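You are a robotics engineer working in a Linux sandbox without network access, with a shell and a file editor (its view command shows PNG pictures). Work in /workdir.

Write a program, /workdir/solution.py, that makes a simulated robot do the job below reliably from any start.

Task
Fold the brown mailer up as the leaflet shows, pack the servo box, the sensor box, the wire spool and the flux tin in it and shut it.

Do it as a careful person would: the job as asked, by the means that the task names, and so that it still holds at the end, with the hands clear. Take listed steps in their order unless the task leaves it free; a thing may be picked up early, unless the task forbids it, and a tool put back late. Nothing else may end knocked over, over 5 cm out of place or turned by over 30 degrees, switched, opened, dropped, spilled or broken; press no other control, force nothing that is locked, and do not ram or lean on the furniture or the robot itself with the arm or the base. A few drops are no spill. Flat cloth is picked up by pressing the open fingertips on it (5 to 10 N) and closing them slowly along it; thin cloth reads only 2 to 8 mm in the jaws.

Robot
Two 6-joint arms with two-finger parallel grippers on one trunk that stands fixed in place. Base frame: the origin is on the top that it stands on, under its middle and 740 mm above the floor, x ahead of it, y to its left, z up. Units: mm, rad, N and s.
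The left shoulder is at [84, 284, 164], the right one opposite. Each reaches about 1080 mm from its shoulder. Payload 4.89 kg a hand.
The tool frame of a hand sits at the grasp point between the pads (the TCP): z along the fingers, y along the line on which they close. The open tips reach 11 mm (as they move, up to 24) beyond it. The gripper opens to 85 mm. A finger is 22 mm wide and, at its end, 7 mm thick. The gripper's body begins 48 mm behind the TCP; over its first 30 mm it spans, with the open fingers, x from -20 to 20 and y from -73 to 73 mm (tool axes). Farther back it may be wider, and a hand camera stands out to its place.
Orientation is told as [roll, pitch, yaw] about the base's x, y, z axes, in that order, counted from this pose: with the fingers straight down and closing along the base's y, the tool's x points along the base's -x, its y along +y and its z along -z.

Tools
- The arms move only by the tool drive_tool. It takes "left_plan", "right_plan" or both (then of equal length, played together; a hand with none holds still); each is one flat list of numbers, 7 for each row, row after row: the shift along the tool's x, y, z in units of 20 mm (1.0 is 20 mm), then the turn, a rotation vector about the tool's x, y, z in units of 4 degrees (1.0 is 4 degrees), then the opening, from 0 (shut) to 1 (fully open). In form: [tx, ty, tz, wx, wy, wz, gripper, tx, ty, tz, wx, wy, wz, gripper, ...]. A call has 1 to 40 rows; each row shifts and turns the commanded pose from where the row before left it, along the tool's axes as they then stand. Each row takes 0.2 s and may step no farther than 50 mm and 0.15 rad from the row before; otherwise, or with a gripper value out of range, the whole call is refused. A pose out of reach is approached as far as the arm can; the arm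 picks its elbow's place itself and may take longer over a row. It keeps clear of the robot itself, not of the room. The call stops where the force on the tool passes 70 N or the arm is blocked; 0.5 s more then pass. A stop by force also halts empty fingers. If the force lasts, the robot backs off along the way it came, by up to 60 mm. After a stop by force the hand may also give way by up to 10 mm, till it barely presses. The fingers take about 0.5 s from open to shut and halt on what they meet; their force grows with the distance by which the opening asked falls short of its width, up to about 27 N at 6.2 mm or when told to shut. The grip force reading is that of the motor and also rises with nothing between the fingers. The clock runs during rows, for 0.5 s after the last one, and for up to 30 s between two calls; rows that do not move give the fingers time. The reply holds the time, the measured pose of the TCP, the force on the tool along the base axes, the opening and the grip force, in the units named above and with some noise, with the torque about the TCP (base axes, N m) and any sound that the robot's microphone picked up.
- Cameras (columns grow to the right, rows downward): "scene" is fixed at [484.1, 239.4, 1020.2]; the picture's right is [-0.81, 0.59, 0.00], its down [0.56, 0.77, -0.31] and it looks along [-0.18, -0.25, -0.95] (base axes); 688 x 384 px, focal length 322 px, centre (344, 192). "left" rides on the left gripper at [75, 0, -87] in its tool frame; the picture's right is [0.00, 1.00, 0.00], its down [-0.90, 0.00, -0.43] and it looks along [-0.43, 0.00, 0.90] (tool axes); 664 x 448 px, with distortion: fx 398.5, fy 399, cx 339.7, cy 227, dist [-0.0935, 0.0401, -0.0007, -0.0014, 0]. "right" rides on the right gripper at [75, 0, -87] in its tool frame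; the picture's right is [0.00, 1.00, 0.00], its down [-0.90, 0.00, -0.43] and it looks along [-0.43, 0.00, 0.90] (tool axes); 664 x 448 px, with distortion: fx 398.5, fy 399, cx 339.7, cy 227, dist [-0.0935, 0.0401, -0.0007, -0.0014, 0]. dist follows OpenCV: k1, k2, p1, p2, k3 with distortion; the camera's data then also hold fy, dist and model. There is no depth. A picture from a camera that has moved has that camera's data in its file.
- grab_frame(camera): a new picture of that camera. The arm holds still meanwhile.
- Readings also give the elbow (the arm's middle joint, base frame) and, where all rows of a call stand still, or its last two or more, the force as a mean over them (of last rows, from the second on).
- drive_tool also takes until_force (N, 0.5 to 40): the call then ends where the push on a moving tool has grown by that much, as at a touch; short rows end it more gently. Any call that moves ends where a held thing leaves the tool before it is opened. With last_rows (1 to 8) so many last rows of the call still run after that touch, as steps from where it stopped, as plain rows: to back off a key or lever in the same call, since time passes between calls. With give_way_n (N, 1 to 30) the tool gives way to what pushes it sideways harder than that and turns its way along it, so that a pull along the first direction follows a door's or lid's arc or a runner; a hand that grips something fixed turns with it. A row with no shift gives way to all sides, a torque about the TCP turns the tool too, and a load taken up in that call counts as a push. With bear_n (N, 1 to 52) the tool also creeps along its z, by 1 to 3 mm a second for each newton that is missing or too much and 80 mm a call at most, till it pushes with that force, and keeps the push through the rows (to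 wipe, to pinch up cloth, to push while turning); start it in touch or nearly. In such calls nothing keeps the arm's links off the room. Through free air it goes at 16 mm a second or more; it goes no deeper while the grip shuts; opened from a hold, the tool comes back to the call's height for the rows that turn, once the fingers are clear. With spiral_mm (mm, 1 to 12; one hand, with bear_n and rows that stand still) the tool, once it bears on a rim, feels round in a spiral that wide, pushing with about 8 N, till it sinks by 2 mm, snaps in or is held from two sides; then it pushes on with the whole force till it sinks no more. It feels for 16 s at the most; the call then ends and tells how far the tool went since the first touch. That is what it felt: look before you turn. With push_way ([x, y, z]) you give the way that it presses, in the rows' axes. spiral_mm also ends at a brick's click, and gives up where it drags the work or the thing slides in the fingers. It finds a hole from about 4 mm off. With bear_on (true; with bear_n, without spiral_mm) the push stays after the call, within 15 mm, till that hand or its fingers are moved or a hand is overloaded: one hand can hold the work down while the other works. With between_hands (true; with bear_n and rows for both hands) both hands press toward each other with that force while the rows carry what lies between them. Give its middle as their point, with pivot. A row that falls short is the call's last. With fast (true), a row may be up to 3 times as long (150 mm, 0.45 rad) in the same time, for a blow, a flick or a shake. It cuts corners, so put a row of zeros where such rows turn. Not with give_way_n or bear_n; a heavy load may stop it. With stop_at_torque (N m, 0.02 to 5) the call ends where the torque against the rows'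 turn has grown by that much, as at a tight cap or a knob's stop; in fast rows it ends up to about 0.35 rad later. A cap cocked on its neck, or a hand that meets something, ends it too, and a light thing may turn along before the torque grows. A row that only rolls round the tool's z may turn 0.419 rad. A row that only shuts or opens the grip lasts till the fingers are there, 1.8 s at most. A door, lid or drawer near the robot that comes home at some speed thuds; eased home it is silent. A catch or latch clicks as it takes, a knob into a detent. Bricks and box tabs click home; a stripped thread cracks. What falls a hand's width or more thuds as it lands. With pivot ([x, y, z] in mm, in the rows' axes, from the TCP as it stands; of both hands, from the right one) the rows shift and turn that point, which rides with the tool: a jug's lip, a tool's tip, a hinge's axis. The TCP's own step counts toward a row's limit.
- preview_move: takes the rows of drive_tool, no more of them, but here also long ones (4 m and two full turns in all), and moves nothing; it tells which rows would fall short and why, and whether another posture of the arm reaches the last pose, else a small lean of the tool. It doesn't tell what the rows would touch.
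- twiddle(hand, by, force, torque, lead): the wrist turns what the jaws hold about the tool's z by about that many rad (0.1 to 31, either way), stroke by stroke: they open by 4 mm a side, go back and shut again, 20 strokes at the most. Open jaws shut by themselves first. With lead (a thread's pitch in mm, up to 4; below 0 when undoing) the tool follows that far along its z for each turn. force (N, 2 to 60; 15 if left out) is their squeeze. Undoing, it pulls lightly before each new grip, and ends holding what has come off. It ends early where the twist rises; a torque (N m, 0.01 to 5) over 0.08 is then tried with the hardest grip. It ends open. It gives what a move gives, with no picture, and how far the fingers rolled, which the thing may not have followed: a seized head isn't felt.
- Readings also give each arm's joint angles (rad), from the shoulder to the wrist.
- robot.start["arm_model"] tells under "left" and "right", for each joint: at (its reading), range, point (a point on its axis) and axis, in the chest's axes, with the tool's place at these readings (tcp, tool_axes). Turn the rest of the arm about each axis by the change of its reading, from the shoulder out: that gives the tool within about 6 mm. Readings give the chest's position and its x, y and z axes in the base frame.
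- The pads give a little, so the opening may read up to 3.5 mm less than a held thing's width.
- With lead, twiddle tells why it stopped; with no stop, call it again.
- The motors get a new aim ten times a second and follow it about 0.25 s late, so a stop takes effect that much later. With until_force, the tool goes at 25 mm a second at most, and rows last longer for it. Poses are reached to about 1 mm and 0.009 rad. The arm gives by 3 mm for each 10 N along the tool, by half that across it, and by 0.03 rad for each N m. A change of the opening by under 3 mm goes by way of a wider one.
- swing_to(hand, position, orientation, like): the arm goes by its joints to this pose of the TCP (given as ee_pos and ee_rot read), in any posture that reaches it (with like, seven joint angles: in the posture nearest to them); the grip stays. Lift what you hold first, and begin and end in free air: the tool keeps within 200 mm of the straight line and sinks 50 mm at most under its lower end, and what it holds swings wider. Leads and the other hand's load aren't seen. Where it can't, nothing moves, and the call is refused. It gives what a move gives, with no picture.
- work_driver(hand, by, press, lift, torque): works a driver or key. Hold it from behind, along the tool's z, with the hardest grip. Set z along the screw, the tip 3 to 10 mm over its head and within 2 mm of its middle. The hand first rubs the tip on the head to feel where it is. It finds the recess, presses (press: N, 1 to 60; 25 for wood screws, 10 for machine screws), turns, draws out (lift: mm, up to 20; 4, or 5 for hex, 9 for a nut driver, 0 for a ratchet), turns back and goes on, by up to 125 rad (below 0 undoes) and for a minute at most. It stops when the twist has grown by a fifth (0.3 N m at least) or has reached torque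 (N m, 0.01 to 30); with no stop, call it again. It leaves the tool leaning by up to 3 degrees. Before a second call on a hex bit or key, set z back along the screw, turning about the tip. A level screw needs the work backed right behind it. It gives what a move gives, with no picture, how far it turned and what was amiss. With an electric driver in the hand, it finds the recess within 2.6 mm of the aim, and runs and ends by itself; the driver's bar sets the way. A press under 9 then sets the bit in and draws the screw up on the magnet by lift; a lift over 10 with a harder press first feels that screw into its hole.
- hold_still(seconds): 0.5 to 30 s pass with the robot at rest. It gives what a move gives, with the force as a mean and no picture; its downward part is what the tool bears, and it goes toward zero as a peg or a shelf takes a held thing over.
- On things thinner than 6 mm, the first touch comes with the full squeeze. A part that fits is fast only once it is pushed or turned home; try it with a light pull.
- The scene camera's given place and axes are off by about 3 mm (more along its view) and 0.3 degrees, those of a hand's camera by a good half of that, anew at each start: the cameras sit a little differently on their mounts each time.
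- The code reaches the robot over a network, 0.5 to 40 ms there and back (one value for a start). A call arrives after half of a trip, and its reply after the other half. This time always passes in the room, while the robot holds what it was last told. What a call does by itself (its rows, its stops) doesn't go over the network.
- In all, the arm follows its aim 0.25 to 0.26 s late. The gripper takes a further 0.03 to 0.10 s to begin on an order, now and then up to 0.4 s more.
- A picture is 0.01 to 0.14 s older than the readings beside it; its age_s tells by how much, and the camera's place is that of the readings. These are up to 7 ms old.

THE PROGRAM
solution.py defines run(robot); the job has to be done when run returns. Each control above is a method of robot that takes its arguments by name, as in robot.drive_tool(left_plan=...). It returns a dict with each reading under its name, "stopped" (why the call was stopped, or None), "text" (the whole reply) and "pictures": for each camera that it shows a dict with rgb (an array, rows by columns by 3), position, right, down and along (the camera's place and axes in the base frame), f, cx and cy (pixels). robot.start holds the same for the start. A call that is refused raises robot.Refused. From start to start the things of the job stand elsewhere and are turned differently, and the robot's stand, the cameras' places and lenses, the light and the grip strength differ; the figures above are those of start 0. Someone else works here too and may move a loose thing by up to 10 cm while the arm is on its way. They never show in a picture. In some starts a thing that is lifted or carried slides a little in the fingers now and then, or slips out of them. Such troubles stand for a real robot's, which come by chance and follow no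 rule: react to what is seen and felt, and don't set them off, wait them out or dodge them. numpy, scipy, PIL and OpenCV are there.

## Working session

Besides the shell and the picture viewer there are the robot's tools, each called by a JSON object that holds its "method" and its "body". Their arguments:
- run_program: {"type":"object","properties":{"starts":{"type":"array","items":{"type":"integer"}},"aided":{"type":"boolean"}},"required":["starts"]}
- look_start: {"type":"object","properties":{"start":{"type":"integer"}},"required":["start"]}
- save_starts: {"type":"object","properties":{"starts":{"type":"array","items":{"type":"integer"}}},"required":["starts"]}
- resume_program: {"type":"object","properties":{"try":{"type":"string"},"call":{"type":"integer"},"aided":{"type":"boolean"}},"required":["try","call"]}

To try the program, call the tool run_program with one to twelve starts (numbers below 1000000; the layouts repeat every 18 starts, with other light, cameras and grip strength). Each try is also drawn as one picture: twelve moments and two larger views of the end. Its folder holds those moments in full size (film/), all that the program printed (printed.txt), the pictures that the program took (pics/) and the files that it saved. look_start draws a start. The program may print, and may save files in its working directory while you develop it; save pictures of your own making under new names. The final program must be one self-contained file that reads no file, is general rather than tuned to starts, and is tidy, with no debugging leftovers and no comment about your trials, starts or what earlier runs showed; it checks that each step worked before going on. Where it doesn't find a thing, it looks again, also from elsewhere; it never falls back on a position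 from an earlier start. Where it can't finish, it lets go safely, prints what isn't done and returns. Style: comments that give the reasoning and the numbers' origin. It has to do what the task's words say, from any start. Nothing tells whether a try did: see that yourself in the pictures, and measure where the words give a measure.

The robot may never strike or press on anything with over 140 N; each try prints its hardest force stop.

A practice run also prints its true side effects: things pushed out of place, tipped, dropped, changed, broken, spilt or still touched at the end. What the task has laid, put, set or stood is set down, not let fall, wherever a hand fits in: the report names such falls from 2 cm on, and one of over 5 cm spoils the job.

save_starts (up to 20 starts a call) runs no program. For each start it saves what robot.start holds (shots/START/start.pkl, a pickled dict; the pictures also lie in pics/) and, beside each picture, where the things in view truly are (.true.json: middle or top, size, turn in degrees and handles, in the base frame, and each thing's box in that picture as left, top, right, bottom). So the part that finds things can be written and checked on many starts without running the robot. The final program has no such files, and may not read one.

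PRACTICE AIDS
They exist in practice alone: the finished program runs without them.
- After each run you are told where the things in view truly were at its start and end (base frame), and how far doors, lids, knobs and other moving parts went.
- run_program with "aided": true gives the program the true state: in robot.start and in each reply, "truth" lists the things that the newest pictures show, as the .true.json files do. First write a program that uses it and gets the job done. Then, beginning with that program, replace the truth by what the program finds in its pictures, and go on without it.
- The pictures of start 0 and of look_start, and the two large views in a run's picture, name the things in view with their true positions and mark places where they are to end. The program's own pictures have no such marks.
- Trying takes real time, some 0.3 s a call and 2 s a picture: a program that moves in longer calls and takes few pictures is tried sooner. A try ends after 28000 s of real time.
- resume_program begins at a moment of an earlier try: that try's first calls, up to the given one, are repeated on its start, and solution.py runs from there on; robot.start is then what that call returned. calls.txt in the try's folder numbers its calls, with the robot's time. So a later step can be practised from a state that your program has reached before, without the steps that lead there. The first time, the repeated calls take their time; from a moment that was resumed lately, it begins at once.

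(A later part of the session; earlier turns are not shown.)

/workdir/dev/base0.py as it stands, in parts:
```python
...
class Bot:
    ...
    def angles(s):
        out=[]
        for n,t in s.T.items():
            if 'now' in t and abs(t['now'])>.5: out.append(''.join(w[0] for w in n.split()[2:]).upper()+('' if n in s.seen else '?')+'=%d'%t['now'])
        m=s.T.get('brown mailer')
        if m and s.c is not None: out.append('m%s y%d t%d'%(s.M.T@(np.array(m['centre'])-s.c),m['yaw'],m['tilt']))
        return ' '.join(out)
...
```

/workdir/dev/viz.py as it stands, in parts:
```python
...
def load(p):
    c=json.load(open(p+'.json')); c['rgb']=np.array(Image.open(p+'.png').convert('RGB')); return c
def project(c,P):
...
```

View /workdir/pics/leaf11.png

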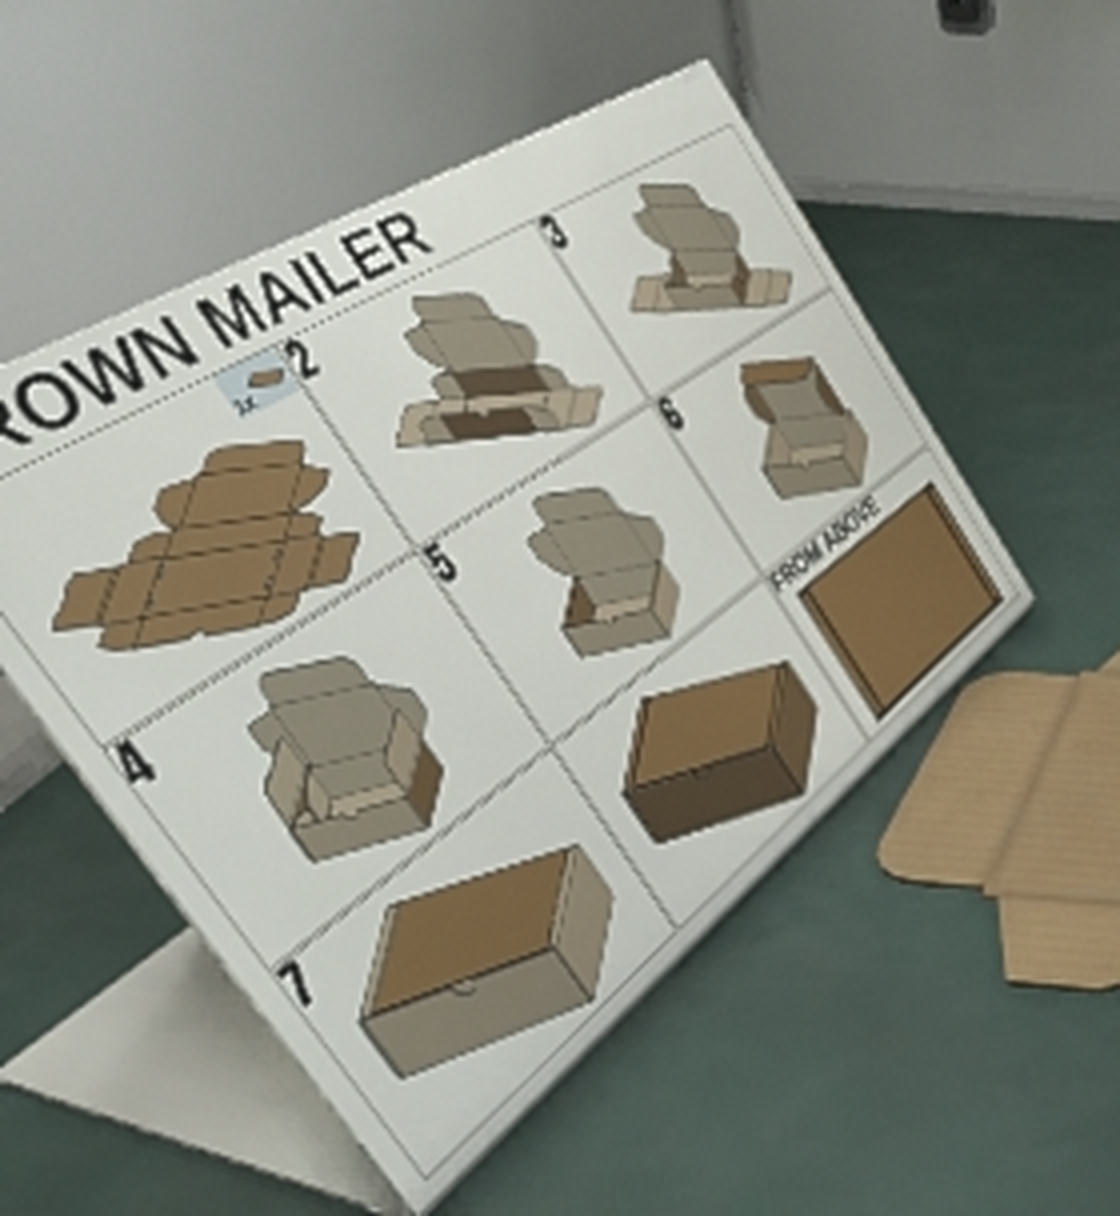

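View /workdir/pics/m5.png

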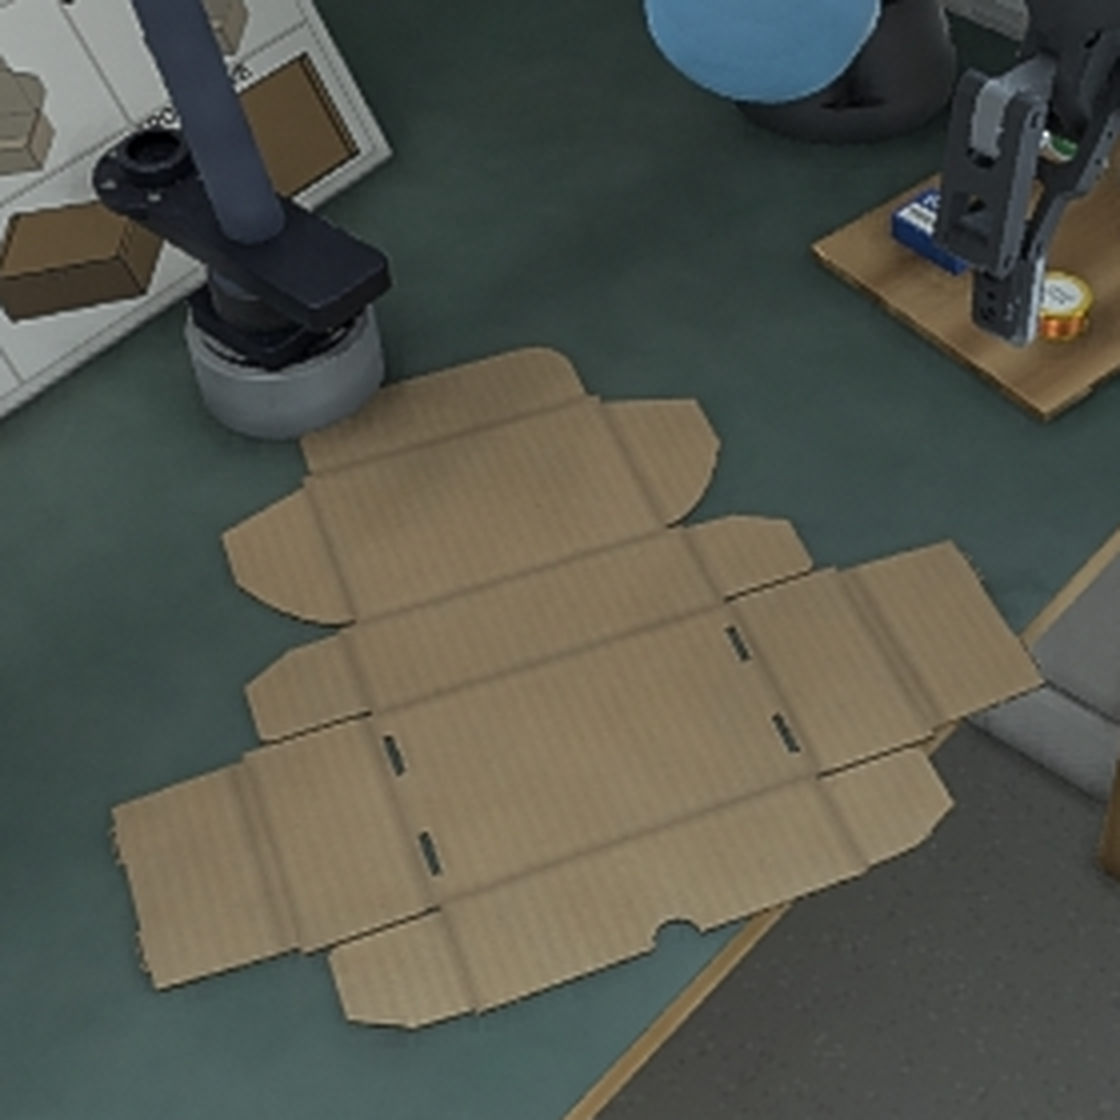

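View /workdir/pics/lay0.png

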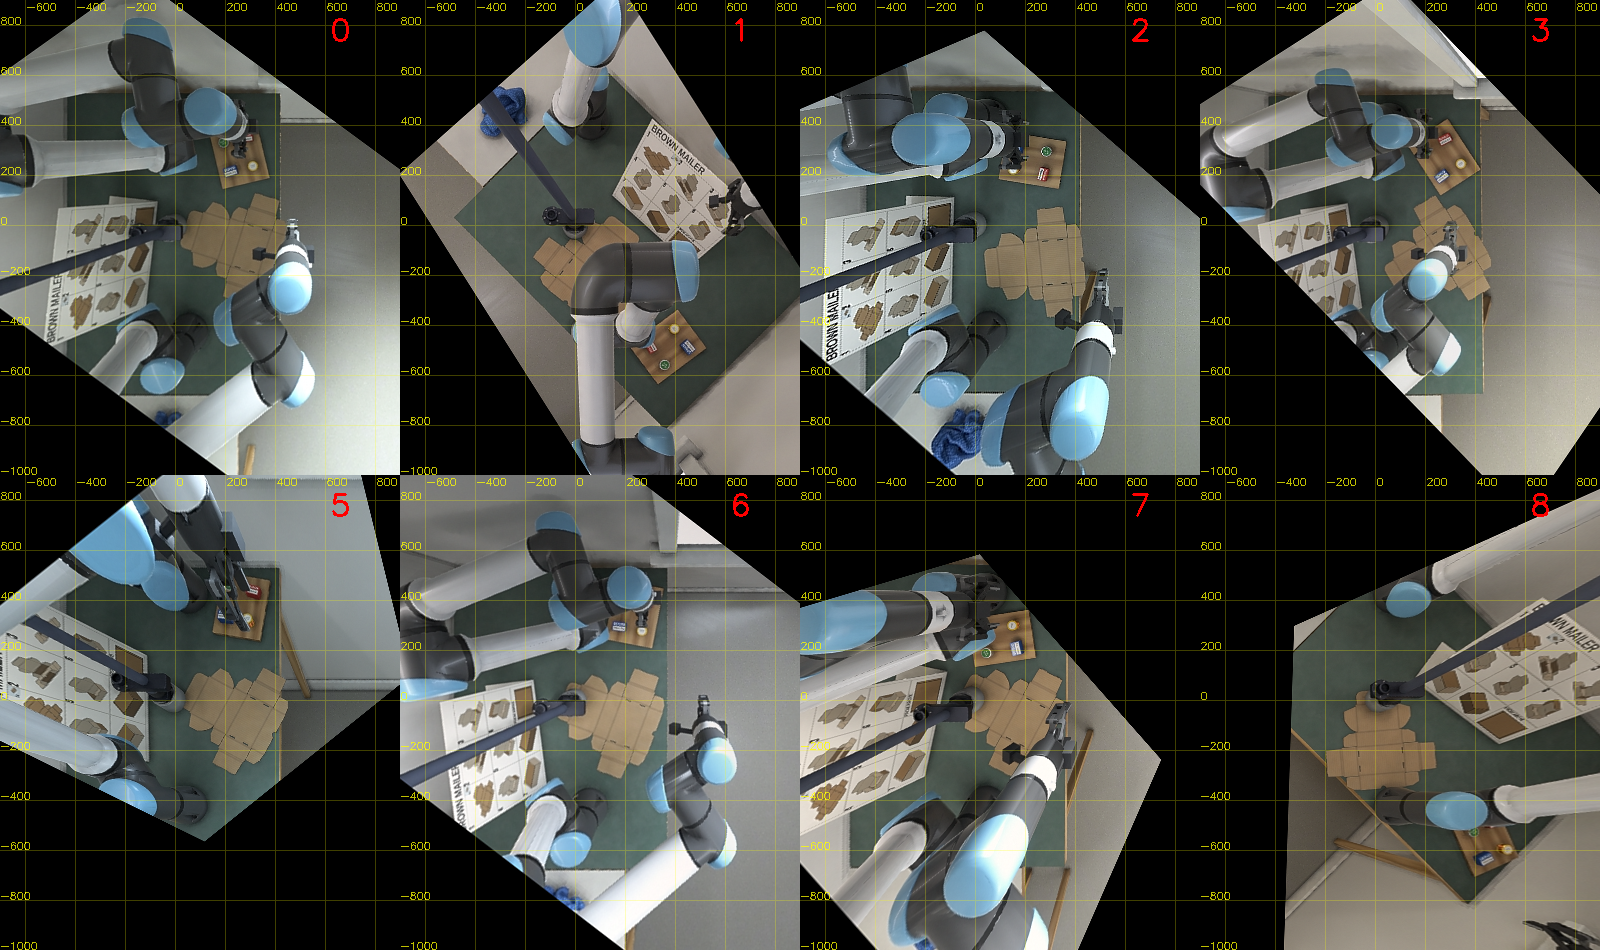

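```bash
cd /workdir; cat dev/e8.py dev/e9.py; ls runs/*/pics | head -120; cat runs/013_start2/printed.txt | tail -40
```

```text
def run(robot):
    b=Bot(robot); b.verbose=False
    Rr=frame([0,0,-1],[0,1,0])
    def touch(R,w,z0):
        p=np.array([370,-430,z0+8.])
        b.go('right',[(p+[0,0,15],R,w)]*3); b.go('right',[(p,R,w)]*2)
        b.go('right',[(p-[0,0,20],R,w)],step=1.5,until_force=3)
        q=b.cmd['right'][0]; out=[]
        for d in (1,3):
            b.go('right',[(q-[0,0,d],R,w)]*5); l=b.last
            out.append((l['right_ee_pos'][2],l['right_mean force'][2],l['right_gripper_width']))
        print('w',w,'rpy',np.degrees(b.last['right_ee_rot']),out,'T',b.last['right_torque'],'F',b.last['right_mean force'])
        b.go('right',[(q+[0,0,25],R,w)])
    b.go('right',[([420,-400,150],Rr,0)])
    for ax,angs in (([1,0,0],[0,15,30,45]),([0,1,0],[15,30,45])):
        for a in angs:
            R=RV(np.array(ax)*-D(a)*(1 if ax[0] else -1))@Rr
            touch(R,0,24*np.cos(D(a))+(7 if ax[0] else 11)*abs(np.sin(D(a))))
    for a in (0,10,25,40):
        R=RV([-D(a),0,0])@Rr
        touch(R,60/85,ext(60)*np.cos(D(a))+37*np.sin(D(a)))
    b.go('right',[([400,-300,100],Rr,1),([380,-60,120],frame([0,0,-1],[1,0,0])@RV([0,0,0]),.5)])
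    b.verbose=True
    b.go('left',[([380,200,200],Rr,1),([380,90,130],frame([0,-1,-.9],[1,0,0]),1)])
    b.look('left')
    b.go('right',[([380,-60,120],Rr,.5)]); b.look('left')
    b.go('right',[([380,-60,60],Rr,.5)]); b.look('left')
def run(robot):
    b=Bot(robot); b.mailer(); P,V=b.P,b.V
    Rr=frame([0,0,-1],V(1,0,0))
    b.go('right',[(P(0,0,300),Rr,1)]); b.look('right')
    b.go('right',[(P(0,0,25),Rr,1)]*2)
    for dz,step in ((3,2),(3,20),(7,2),(7,20)):
        b.go('right',[(P(0,0,14-dz),Rr,1)]*3,step=4)
        b.go('right',[(P(0,30,14-dz),Rr,1)],step=step)
        b.go('right',[(P(0,0,14-dz),Rr,1)],step=step)
    b.go('right',[(P(0,0,100),Rr,1)]);b.go('right',[(P(-150,0,100),Rr,0)]); b.look('right'); b.mailer()
    Rl=frame(V(-.4,0,-1),V(0,1,0)*-1)
    b.go('left',[(P(50,0,200),Rl,1)])
    b.go('left',[(P(50,0,30),Rl,1)]*2)
    b.go('left',[(P(50,0,5),Rl,1)],step=2,until_force=4)
    l=b.go('left',[b.cmd['left']]*8,bear_n=30,bear_on=True)
    b.look('right')
    for u,v,w0 in ((-200,0,3),(-200,90,0)):
        b.go('right',[(P(u,v,34),Rr,0)]*3)
        b.go('right',[(P(u,v,23.8+w0-1.5),Rr,0)]*3,step=3)
        for st in (1,1,5,5,-1,-1,-5,-5):
            u+=np.sign(st)*10
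            b.go('right',[(P(u,v,23.8+w0-1.5),Rr,0)],step=abs(st))
        b.go('right',[(P(u,v,40),Rr,0)])
runs/002_start2/pics:
000_left.json
000_left.png
000_right.json
000_right.png
000_scene.json
000_scene.png
002_right.json
002_right.png
004_right.json
004_right.png
007_right.json
007_right.png
009_left.json
009_left.png
010_scene.json
010_scene.png

runs/003_start2/pics:
000_left.json
000_left.png
000_right.json
000_right.png
000_scene.json
000_scene.png
013_left.json
013_left.png
014_right.json
014_right.png
030_left.json
030_left.png
031_scene.json
031_scene.png
033_left.json
033_left.png
034_right.json
034_right.png

runs/004_start2/pics:
014_scene.json
014_scene.png
025_left.json
025_left.png
026_scene.json
026_scene.png
028_right.json
028_right.png
045_left.json
045_left.png
046_right.json
046_right.png
048_right.json
048_right.png

runs/005_start2/pics:
014_scene.json
014_scene.png
016_left.json
016_left.png
019_right.json
019_right.png
042_right.json
042_right.png
048_scene.json
048_scene.png
051_right.json
051_right.png

runs/006_start2/pics:
014_scene.json
014_scene.png
017_left.json
017_left.png
033_right.json
033_right.png
045_scene.json
045_scene.png
049_right.json
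049_right.png

runs/008_start7/pics:
000_left.json
000_left.png
000_right.json
000_right.png
000_scene.json
000_scene.png
002_right.json
002_right.png
015_scene.json
015_scene.png
017_right.json
017_right.png

runs/009_start2/pics:
000_left.json
000_left.png
000_right.json
000_right.png
000_scene.json
000_scene.png
002_right.json
002_right.png
011_right.json
011_right.png
013_right.json
013_right.png
016_right.json
016_right.png
025_right.json
025_right.png
027_right.json
027_right.png

runs/010_start9/pics:
000_left.json
000_left.png
000_right.json
000_right.png
000_scene.json
r t 9.6 p [-0.  28.5 13.7] err [-0.  -1.5  2.7] F [-0.1 -2.5  5.9] w 85.3 g 1.4   m[ 0.3 22.1  2. ] y96 t0
r t 13.3 p [ 0.8  0.7 13.3] err [0.8 0.7 2.3] F [-0.9  3.3  6.9] w 85.6 g 1.2   m[ 2.  -0.2  2. ] y96 t0
r t 14.5 p [ 0.9  0.7 13.2] err [0.9 0.7 2.2] F [-0.5  4.   7.8] w 85.6 g 1.1   m[ 2.  -0.2  2. ] y96 t0
r t 15.4 p [ 1.1 27.6 13.7] err [ 1.1 -2.4  2.7] F [-0.4 -2.1  6.6] w 85.7 g 1.0   m[ 1.9 17.9  2. ] y96 t0
r t 16.3 p [-0.3  0.1 13.6] err [-0.3  0.1  2.6] F [-0.8  1.5  5.8] w 85.2 g 0.3   m[ 2.1 10.8  2. ] y96 t0
r t 17.5 p [-0.2  0.1 13.1] err [-0.2  0.1  6.1] F [-1.4  6.1 22.7] w 85.5 g 0.8   m[ 2.1 10.8  2. ] y96 t0
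r t 21.2 p [-0.6 27.7 11.8] err [-0.6 -2.3  4.8] F [ 1.3 -4.5  4. ] w 88.1 g 3.0   m[ 1.7 35.   1. ] y96 t0
r t 24.9 p [-0.5  0.8 10.7] err [-0.5  0.8  3.7] F [-1.3  4.8 13.7] w 88.1 g 2.4   FW=0 m[2.  9.8 2. ] y96 t0
r t 26.1 p [-0.5  0.7 10.7] err [-0.5  0.7  3.7] F [-2.   4.9 13. ] w 88.1 g 1.9   FW=0 m[2.  9.8 2. ] y96 t0
r t 27.0 p [ 0.  29.7 11. ] err [ 0.  -0.3  4. ] F [ 0.2 -4.   8.4] w 88.1 g 2.0   FW=0 m[ 2.4 31.9  2. ] y95 t0
r t 28.0 p [ 1.  20.8 11.8] err [0. 0. 0.] F [-0.   1.6  4.5] w 87.5 g 1.0 stopped in row 2 (right hand): the force on the tool passed its limit at 70 N (the readings are from after the stop); the commanded pose is now the measured one  FW=0 m[ 2.8 26.9  2. ] y95 t0
r t 29.1 p [  2.    0.8 100.4] err [2.  0.8 0.4] F [0.  1.4 0.1] w 85.4 g 0.1   FW=0 m[ 2.8 26.9  2. ] y95 t0
r t 30.4 p [-148.6    0.7   98.5] err [ 1.4  0.7 -1.5] F [-0.   0.7  1. ] w 0.0 g 17.8   FW=0 m[ 2.8 26.9  2. ] y95 t0
  look right FW=0 m[ 2.8 26.9  2. ] y95 t0
l t 33.6 p [ 54.3   3.  200.4] err [4.3 3.  0.4] F [ 0.5 -0.5 -0.3] w 85.2 g 0.0   FW=0 m[0. 0. 2.] y95 t0
l t 35.3 p [51.2 -2.  28.7] err [ 1.2 -2.  -1.3] F [-0.4 -1.1  0.2] w 85.2 g 0.1   FW=0 m[0. 0. 2.] y95 t0
l t 37.5 p [49.7 -0.8 17.1] err [0. 0. 0.] F [-0.1 -0.3  0. ] w 85.2 g 0.4 stopped in row 8 (left hand): the force on the tool changed by as much as was asked; the commanded pose now lies on the row's line, as far along as the tool got  FW=0 m[0. 0. 2.] y95 t0
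l t 39.7 p [46.8 -1.  16. ] err [-2.9 -0.1 -1.1] F [10.8  1.  27.7] w 86.0 g 1.5   FW=0 m[-2.   0.2  2. ] y95 t0
  look right FW=0 m[-2.   0.2  2. ] y95 t0
r t 41.2 p [-198.5    1.4   32.7] err [ 1.5  1.4 -1.3] F [ 0.2 -0.4  0. ] w 0.0 g 17.6   FW=0 m[-2.1 -0.8  2. ] y95 t0
r t 42.8 p [-199.2    1.    26.6] err [0.8 1.  1.3] F [ 0.4  2.5 10. ] w 0.0 g 15.1   FW=0 m[-2.1 -0.8  2. ] y95 t0
r t 45.5 p [-191.1   -0.5   26.7] err [-1.1 -0.5  1.4] F [-4.2  1.   8. ] w 0.0 g 15.2   FW=0 m[-2.1 -0.8  2. ] y95 t0
r t 48.0 p [-180.4    0.2   26.8] err [-0.4  0.2  1.5] F [-1.7 -1.6  5.5] w 0.0 g 15.4   FW=0 m[-2.1 -0.8  2. ] y95 t0
r t 49.0 p [-170.8   -0.5   26.8] err [-0.8 -0.5  1.5] F [-4.6  0.5  8.4] w 0.0 g 15.2   FW=0 m[-2.1 -0.8  2. ] y95 t0
r t 50.1 p [-160.8   -0.7   26.8] err [-0.8 -0.7  1.5] F [-4.1 -0.4  7.9] w 0.0 g 17.5   FW=0 m[-2.1 -0.8  2. ] y95 t0
r t 52.9 p [-167.7   -0.2   26.9] err [ 2.3 -0.2  1.6] F [2.7 1.1 5.9] w 0.0 g 15.0   FW=0 m[-3.1 -0.7  2. ] y95 t0
r t 55.4 p [-176.9   -0.5   26.7] err [ 3.1 -0.5  1.4] F [ 5.4 -0.4  9.1] w 0.0 g 15.7   FW=0 m[-3.1 -0.7  2. ] y95 t0
r t 56.3 p [-187.     0.2   26.6] err [3.  0.2 1.3] F [ 7.1 -0.  10.5] w 0.0 g 15.1   FW=0 m[-3.1 -0.7  2. ] y95 t0
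r t 57.5 p [-196.9   -0.2   26.6] err [ 3.1 -0.2  1.3] F [3.8 0.9 9.1] w 0.0 g 15.4   FW=0 m[-3.1 -0.7  2. ] y95 t0
r t 58.2 p [-198.2    1.3   37.8] err [ 1.8  1.3 -2.2] F [-0.  -0.1  0.3] w 0.0 g 17.8   FW=0 m[-3.1 -0.7  2. ] y95 t0
SHORT time: 58.9
left_ee_pos: [293.1, -102.5, 16.0]
left_ee_rot: [0.004, -0.379, -1.482]
left_force: [-1.2, 7.8, 28.3]
left_still pressing with: 30
left_torque: [0.3, 0.09, -0.03]
left_gripper_width: 86.0
left_grip_force: 1.3
left_joint angles: [0.815, 0.431, 0.0, 2.187, 2.923, 1.342, -0.632]
left_elbow: 
```

```bash
mkdir -p /workdir/src && cd /workdir && cat > src/10_math.py <<'E'
import itertools

import cv2
import numpy as np
from scipy import ndimage
from scipy.spatial.transform import Rotation

# Units: mm, N, s; angles of hinges and tool leans in degrees, all others in rad.
EX, EY, EZ = np.eye(3)
HANDS = ("left", "right")
OTHER = {"left": "right", "right": "left"}
TOOL_DOWN = np.diag([-1.0, 1.0, -1.0])  # the tool's axes at roll = pitch = yaw = 0


class Trouble(Exception):
    """A step cannot be done, or did not work."""


def unit(v):
    v = np.asarray(v, float)
    return v / np.linalg.norm(v, axis=-1, keepdims=True)


def length(v):
    return np.sqrt(np.einsum("...i,...i", v, v))


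def turn(axis, degrees):
    return Rotation.from_rotvec(np.asarray(axis, float) * np.radians(degrees)).as_matrix()


def heading(degrees):
    return np.array([np.cos(np.radians(degrees)), np.sin(np.radians(degrees)), 0.0])


def wrap(degrees, period=360.0):
    return (degrees + period / 2) % period - period / 2


def tool_axes(camera_side, lean=0.0, lean_side=0.0):
    """Axes of a tool that points down with its camera toward one heading, and whose
    wrist is then leant by so many degrees toward another."""
    x = heading(camera_side)
    upright = np.column_stack([x, np.cross(-EZ, x), -EZ])
    return turn(np.cross(EZ, heading(lean_side)), lean) @ upright

E
cat > src/20_arm.py <<'E'

# ---------------------------------------------------------------------------- the arms
# Link lengths and joint ranges are those of robot.start["arm_model"]. The left arm is
# the right one's mirror image, so the formulas are written for the right one.
ARM_BASE = np.array([60.0, -420.0, 164.0])
UPPER_ARM, FOREARM, SIDE_STEP, WRIST_STEP, WRIST_TO_TCP = 425.0, 392.0, 134.0, 100.0, 242.0
JOINT_RANGE = np.array([[-2.967, 2.967], [-1.658, 1.954], [0.035, 2.862],
                        [-1.151, 4.764], [-2.967, 2.967], [-3.054, 3.054]])
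MIRROR = {"right": np.ones(3), "left": np.array([1.0, -1.0, 1.0])}
FULL_OPENING = 85.0


def _arm_plane(q1):
    zero = np.zeros_like(q1)
    return (np.stack([np.cos(q1), np.sin(q1), zero], -1),
            np.stack([-np.sin(q1), np.cos(q1), zero], -1))


def _dot(a, b):
    return np.einsum("...i,...i", a, b)


def inverse_kinematics(hand, p, R):
    """Joint angles (elbow up) for arrays of TCP poses, and the slack that is left to the
    nearest joint stop or stretched posture (rad; below 0 if the pose is out of reach)."""
    m = MIRROR[hand]
    x, z = R[..., 0] * m, R[..., 2] * m
    w = p * m - WRIST_TO_TCP * z - ARM_BASE
    radius = np.hypot(w[..., 0], w[..., 1])
    q1 = np.arctan2(w[..., 1], w[..., 0]) - np.arcsin(SIDE_STEP / np.maximum(radius, 140))
    out, side = _arm_plane(q1)
    q5 = np.arccos(np.clip(_dot(z, side), -1, 1))
    pitch = np.arctan2(-_dot(z, out), -z[..., 2])
    step = out * np.cos(pitch)[..., None] - EZ * np.sin(pitch)[..., None]
    q6 = np.arctan2(_dot(x, np.cross(step, z)), -_dot(x, step))
    a, b = _dot(w - WRIST_STEP * step, out), (w - WRIST_STEP * step)[..., 2]
    cos3 = (a * a + b * b - UPPER_ARM ** 2 - FOREARM ** 2) / (2 * UPPER_ARM * FOREARM)
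    q3 = np.arccos(np.clip(cos3, -1, 1))
    q2 = np.arctan2(a, b) - np.arctan2(FOREARM * np.sin(q3), UPPER_ARM + FOREARM * np.cos(q3))
    q = np.stack([q1, q2, q3, q2 + q3 - pitch, q5, q6], -1)
    return q, np.minimum(joint_slack(q), (radius - 175) / 100)


def joint_slack(q):
    stops = np.minimum(q - JOINT_RANGE[:, 0], JOINT_RANGE[:, 1] - q).min(-1) - 0.06
    # With a straight elbow or wrist small tool steps need fast joints.
    singular = np.minimum(q[..., 2] - 0.4, 1.2 - np.abs(q[..., 4] - np.pi / 2))
    return np.minimum(stops, singular)


# The links are wrapped in balls: (link, place along it from 0 to 1, radius).
LINK_BALLS = ([("foot", t, 72) for t in (0.15, 0.55, 1)] + [("shoulder", t, 64) for t in (0.5, 1.1)]
              + [("upper", t, 52) for t in np.linspace(0.15, 0.85, 6)]
              + [("elbow", t, 60) for t in (-0.1, 0.45, 0.9)]
              + [("fore", t, 42) for t in np.linspace(0.15, 0.87, 7)]
              + [("wrist1", t, 45) for t in (-0.12, 0.45, 1)]
              + [("wrist2", t, 45) for t in (-0.15, 0.5, 1)]
              + [("flange", t, 44) for t in (-0.15, 0.5)])
LINK_RADII = np.array([r for _, _, r in LINK_BALLS], float)
LINK_NAMES = np.array([name for name, _, _ in LINK_BALLS])
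LOW_LINKS = np.isin(LINK_NAMES, ("foot", "shoulder", "upper"))
FIXED_LINKS = LINK_NAMES == "foot"
WRIST_LINKS = np.isin(LINK_NAMES, ("wrist1", "wrist2", "flange"))


def forward_kinematics(hand, q):
    """TCP position, tool axes and the centres of the link balls for arrays of joint angles."""
    q1, q2, q3, q4, q5, q6 = (q[..., i, None] for i in range(6))
    out, side = _arm_plane(q[..., 0])
    pitch = q2 + q3 - q4
    step = out * np.cos(pitch) - EZ * np.sin(pitch)
    z = side * np.cos(q5) - (out * np.sin(pitch) + EZ * np.cos(pitch)) * np.sin(q5)
    x = np.cross(step, z) * np.sin(q6) - step * np.cos(q6)
    base = ARM_BASE + 0 * out
    shoulder = base + 138 * side
    upper_end = shoulder + UPPER_ARM * (out * np.sin(q2) + EZ * np.cos(q2))
    elbow = upper_end - 131 * side
    wrist1 = elbow + FOREARM * (out * np.sin(q2 + q3) + EZ * np.cos(q2 + q3))
    wrist2 = wrist1 + 127 * side
    wrist3 = wrist2 + WRIST_STEP * step
    ends = {"foot": (base * [1, 1, 0], base), "shoulder": (base, shoulder),
            "upper": (shoulder, upper_end), "elbow": (upper_end, elbow), "fore": (elbow, wrist1),
            "wrist1": (wrist1, wrist2), "wrist2": (wrist2, wrist3), "flange": (wrist3, wrist3 + 100 * z)}
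    balls = np.stack([ends[n][0] * (1 - t) + ends[n][1] * t for n, t, _ in LINK_BALLS], -2)
    m = MIRROR[hand]
    x, z, p = x * m, z * m, (wrist3 + WRIST_TO_TCP * z) * m
    return p, np.stack([x, np.cross(z, x), z], -1), balls * m


def tip_reach(opening):
    """How far the fingertips stand beyond the TCP: they swing on links 57 mm long, from
    11 mm when open to 24 mm when shut."""
    return 10.9 + (np.sqrt(57.15 ** 2 - (opening / 2 - 4.9) ** 2) - 43.04) * 0.942


TIP_BALLS = 8  # the first balls of the gripper are its pads, which are meant to touch things


def gripper_balls(opening):
    """Centres (tool axes) and radii of balls that wrap the gripper and its camera."""
    y, e = opening / 2, tip_reach(opening)
    swing = 0.8 * (1 - opening / FULL_OPENING)
    knuckle = (30.6 + 31.5 * np.cos(swing), -84 + 28 * np.sin(swing))
    finger = [(x, y + dy, e - dz, r) for dy, dz, r in ((2.5, 4.5, 4.5), (4.5, 18, 7)) for x in (-5.5, 5.5)]
    finger += [(x, y + 7, e - 32, 9) for x in (-4, 4)]
    finger += [(0, y + 11, e - 47, 14), (0, y + 23, e - 58, 14), (0, *knuckle, 14)]
    finger += [(x, (y + 21) / 2, (e - 122) / 2, 12) for x in (-8, 8)]
    balls = [(x, s * yy, z, r) for x, yy, z, r in finger for s in (-1, 1)]
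    balls += [(0, 0, -68, 22), (0, 0, -92, 39), (0, 0, -128, 41), (0, 0, -160, 42),
              (-32, 0, -90, 27), (78, 0, -94, 30), (48, 0, -125, 24)]
    balls = np.array(balls, float)
    return balls[:, :3], balls[:, 3]


def place_gripper(p, R, opening):
    centres, radii = gripper_balls(opening)
    return p[..., None, :] + np.einsum("...ij,kj->...ki", R, centres), radii


def ball_gap(a, ra, b, rb):
    """Least gap between two sets of balls (their leading dimensions broadcast)."""
    squares = _dot(a, a)[..., :, None] + _dot(b, b)[..., None, :] - 2 * a @ np.swapaxes(b, -1, -2)
    return (np.sqrt(np.maximum(squares, 0)) - ra[:, None] - rb).min((-1, -2))

E
cat > dev/chk1.py <<'E'
import sys,glob,re
exec(''.join(open(f).read() for f in sorted(glob.glob('src/[12]*.py'))))
sys.path.insert(0,'dev'); import viz,pickle
for s in (0,1,5,11):
    d=pickle.load(open(f'shots/{s}/start.pkl','rb'))
    for h in HANDS:
        q=np.delete(d[h+'_joint angles'],2); p,R,B=forward_kinematics(h,q)
        R0=Rotation.from_euler('xyz',d[h+'_ee_rot']).as_matrix()@TOOL_DOWN
        print(np.round(p-d[h+'_ee_pos'],1),np.abs(R-R0).max().round(3),np.round(inverse_kinematics(h,p,R)[0]-q,4))
ims=[]
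for s in (2,6,8,9):
    d=pickle.load(open(f'shots/{s}/start.pkl','rb')); c=d['pictures']['scene']; im=cv2.resize(c['rgb'],None,fx=1.3,fy=1.3)
    for h in HANDS:
        q=np.delete(d[h+'_joint angles'],2); p,R,B=forward_kinematics(h,q); G,r=place_gripper(p,R,85)
        for P,rr in zip(np.r_[B,G],np.r_[LINK_RADII,r]):
            uv=viz.project(c,P[None])[0]*1.3; z=(P-c['position'])@c['along']
            if z>50: cv2.circle(im,tuple(int(x) for x in uv),int(rr*c['f']/z*1.3),(255,255,0),1)
    ims.append(im)
cv2.imwrite('pics/o1.png',np.vstack([np.hstack(ims[:2]),np.hstack(ims[2:])])[...,::-1])
E
python3 dev/chk1.py; ls runs/012_start3/pics runs/011_start9/pics; tail -5 runs/012_start3/printed.txt; tail -12 runs/012_start3/calls.txt | cut -c1-200
```

```text
[-0.1  0.4 -0.6] 0.002 [-0.  0. -0. -0.  0. -0.]
[-0.3 -0.1 -0.9] 0.002 [ 0.  0. -0. -0.  0.  0.]
[ 0.5 -0.   0.1] 0.001 [0. 0. 0. 0. 0. 0.]
[ 0.4 -0.1  0.4] 0.002 [ 0.  0. -0. -0.  0.  0.]
[-0.4 -0.1 -0.1] 0.001 [ 0. -0.  0. -0.  0.  0.]
[-0.1 -0.2  0.1] 0.0 [ 0. -0.  0.  0.  0.  0.]
[-0.2 -0.2  0.7] 0.002 [-0.  0.  0.  0.  0. -0.]
[-0.6 -0.3 -0.8] 0.002 [ 0. -0.  0.  0.  0.  0.]
runs/011_start9/pics:
000_left.json
000_left.png
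000_right.json
000_right.png
000_scene.json
000_scene.png
002_right.json
002_right.png
010_right.json
010_right.png
012_right.json
012_right.png
015_right.json
015_right.png
022_right.json
022_right.png
025_right.json
025_right.png

runs/012_start3/pics:
000_left.json
000_left.png
000_right.json
000_right.png
000_scene.json
000_scene.png
088_left.json
088_left.png
091_left.json
091_left.png
093_left.json
093_left.png
  look left 
r t 110.4 p [380.4 -60.6 119.4] err [ 0.4 -0.6 -0.6] F [ 0.1 -0.2 -0.2] w 42.8 g 0.0   
  look left 
r t 111.4 p [380.1 -62.6  59.6] err [ 0.1 -2.6 -0.4] F [ 0.3  1.2 -0.9] w 42.8 g 0.1   
  look left 
63 91.7 s drive_tool
64 93.9 s drive_tool
65 95.4 s drive_tool
66 97.0 s drive_tool
67 97.7 s drive_tool
68 102.3 s drive_tool
69 107.0 s drive_tool
70 107.1 s grab_frame
71 110.4 s drive_tool
72 110.5 s grab_frame
73 111.4 s drive_tool
74 111.5 s grab_frame
```

View /workdir/pics/o1.png

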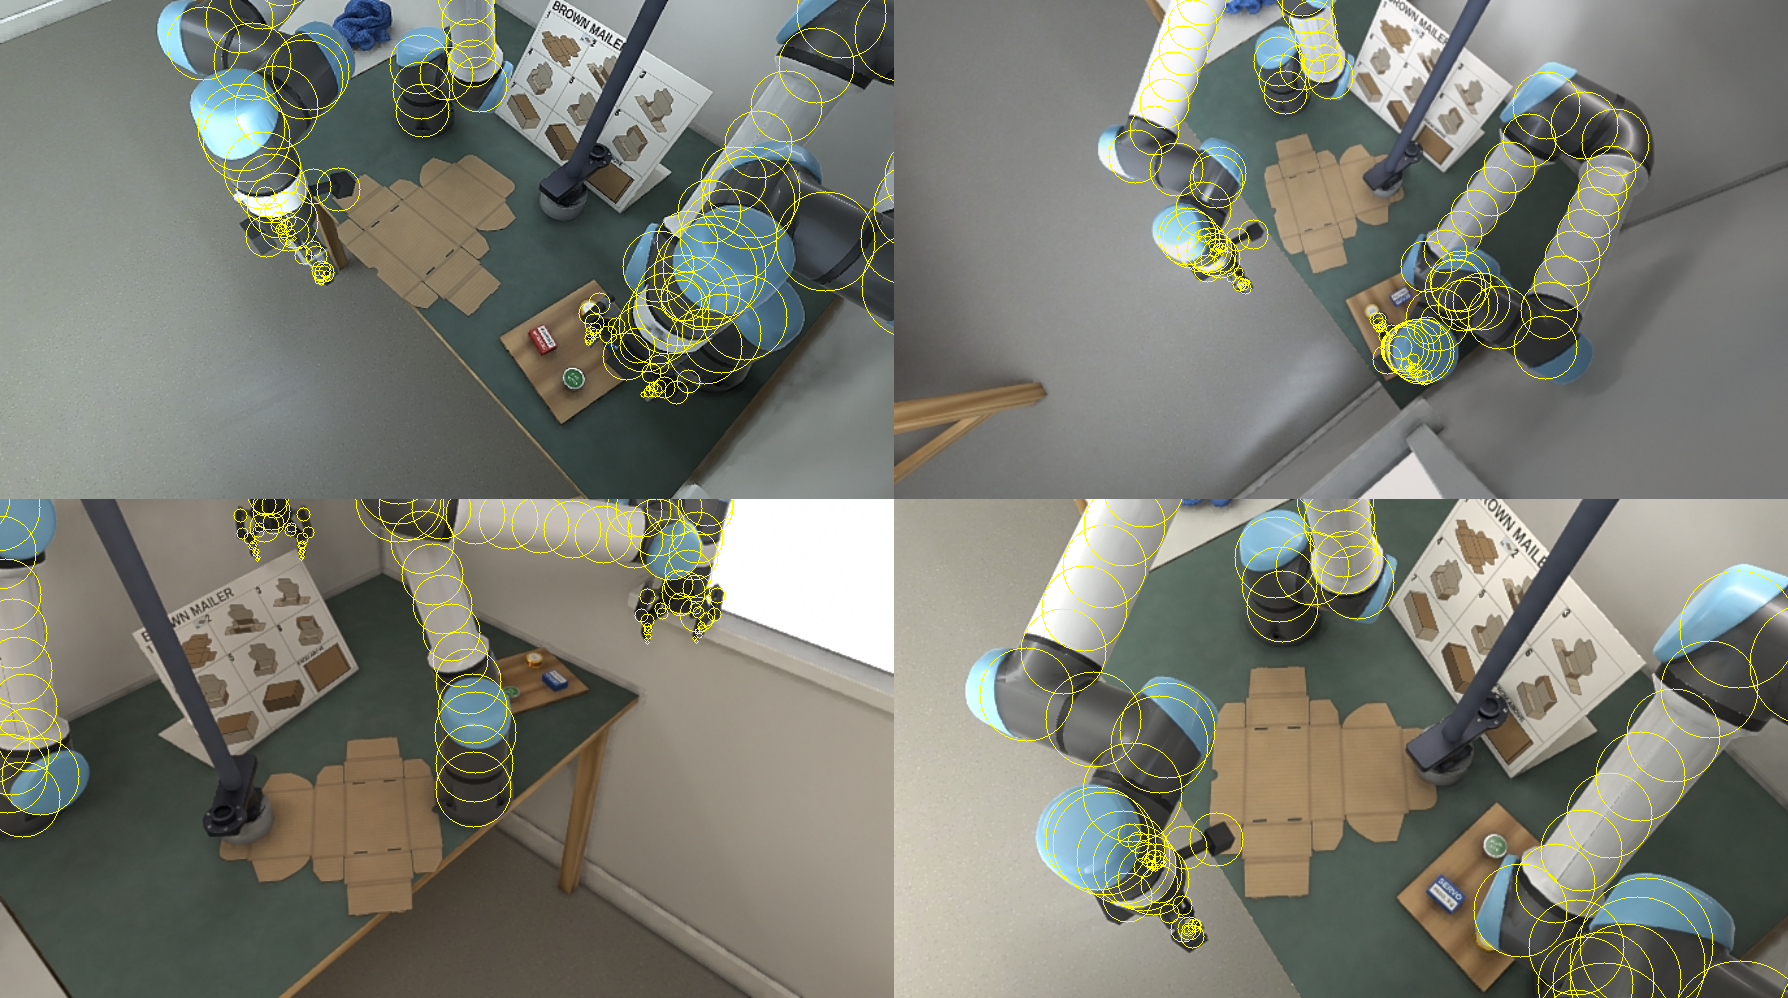

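```bash
cd /workdir; cat > dev/chk2.py <<'E'
import sys,glob,re
exec(''.join(open(f).read() for f in sorted(glob.glob('src/[12]*.py'))))
sys.path.insert(0,'dev'); import viz,pickle
ims=[]
for n,p,R in (('088',[380,-60,120],tool_axes(-90)),('091',[380.4,-60.6,119.4],tool_axes(180)),('093',[380.1,-62.6,59.6],tool_axes(180))):
    c=viz.load(f'runs/012_start3/pics/{n}_left'); k=2; im=cv2.resize(c['rgb'],None,fx=k,fy=k,interpolation=cv2.INTER_CUBIC)
    im=(255*(im/255.)**.55).astype(np.uint8)
    G,r=place_gripper(np.array(p,float),R,42.8)
    for P,rr in zip(G,r):
        uv=viz.project(c,P[None])[0]*k; z=(P-c['position'])@c['along']
        if z>20: cv2.circle(im,tuple(int(x) for x in uv),int(rr*c['f']/z*k),(255,255,0),1)
    ims.append(im[:,330:1000])
cv2.imwrite('pics/o1.png',np.hstack(ims)[...,::-1])
E
python3 dev/chk2.py
```

```text
(no output)
```

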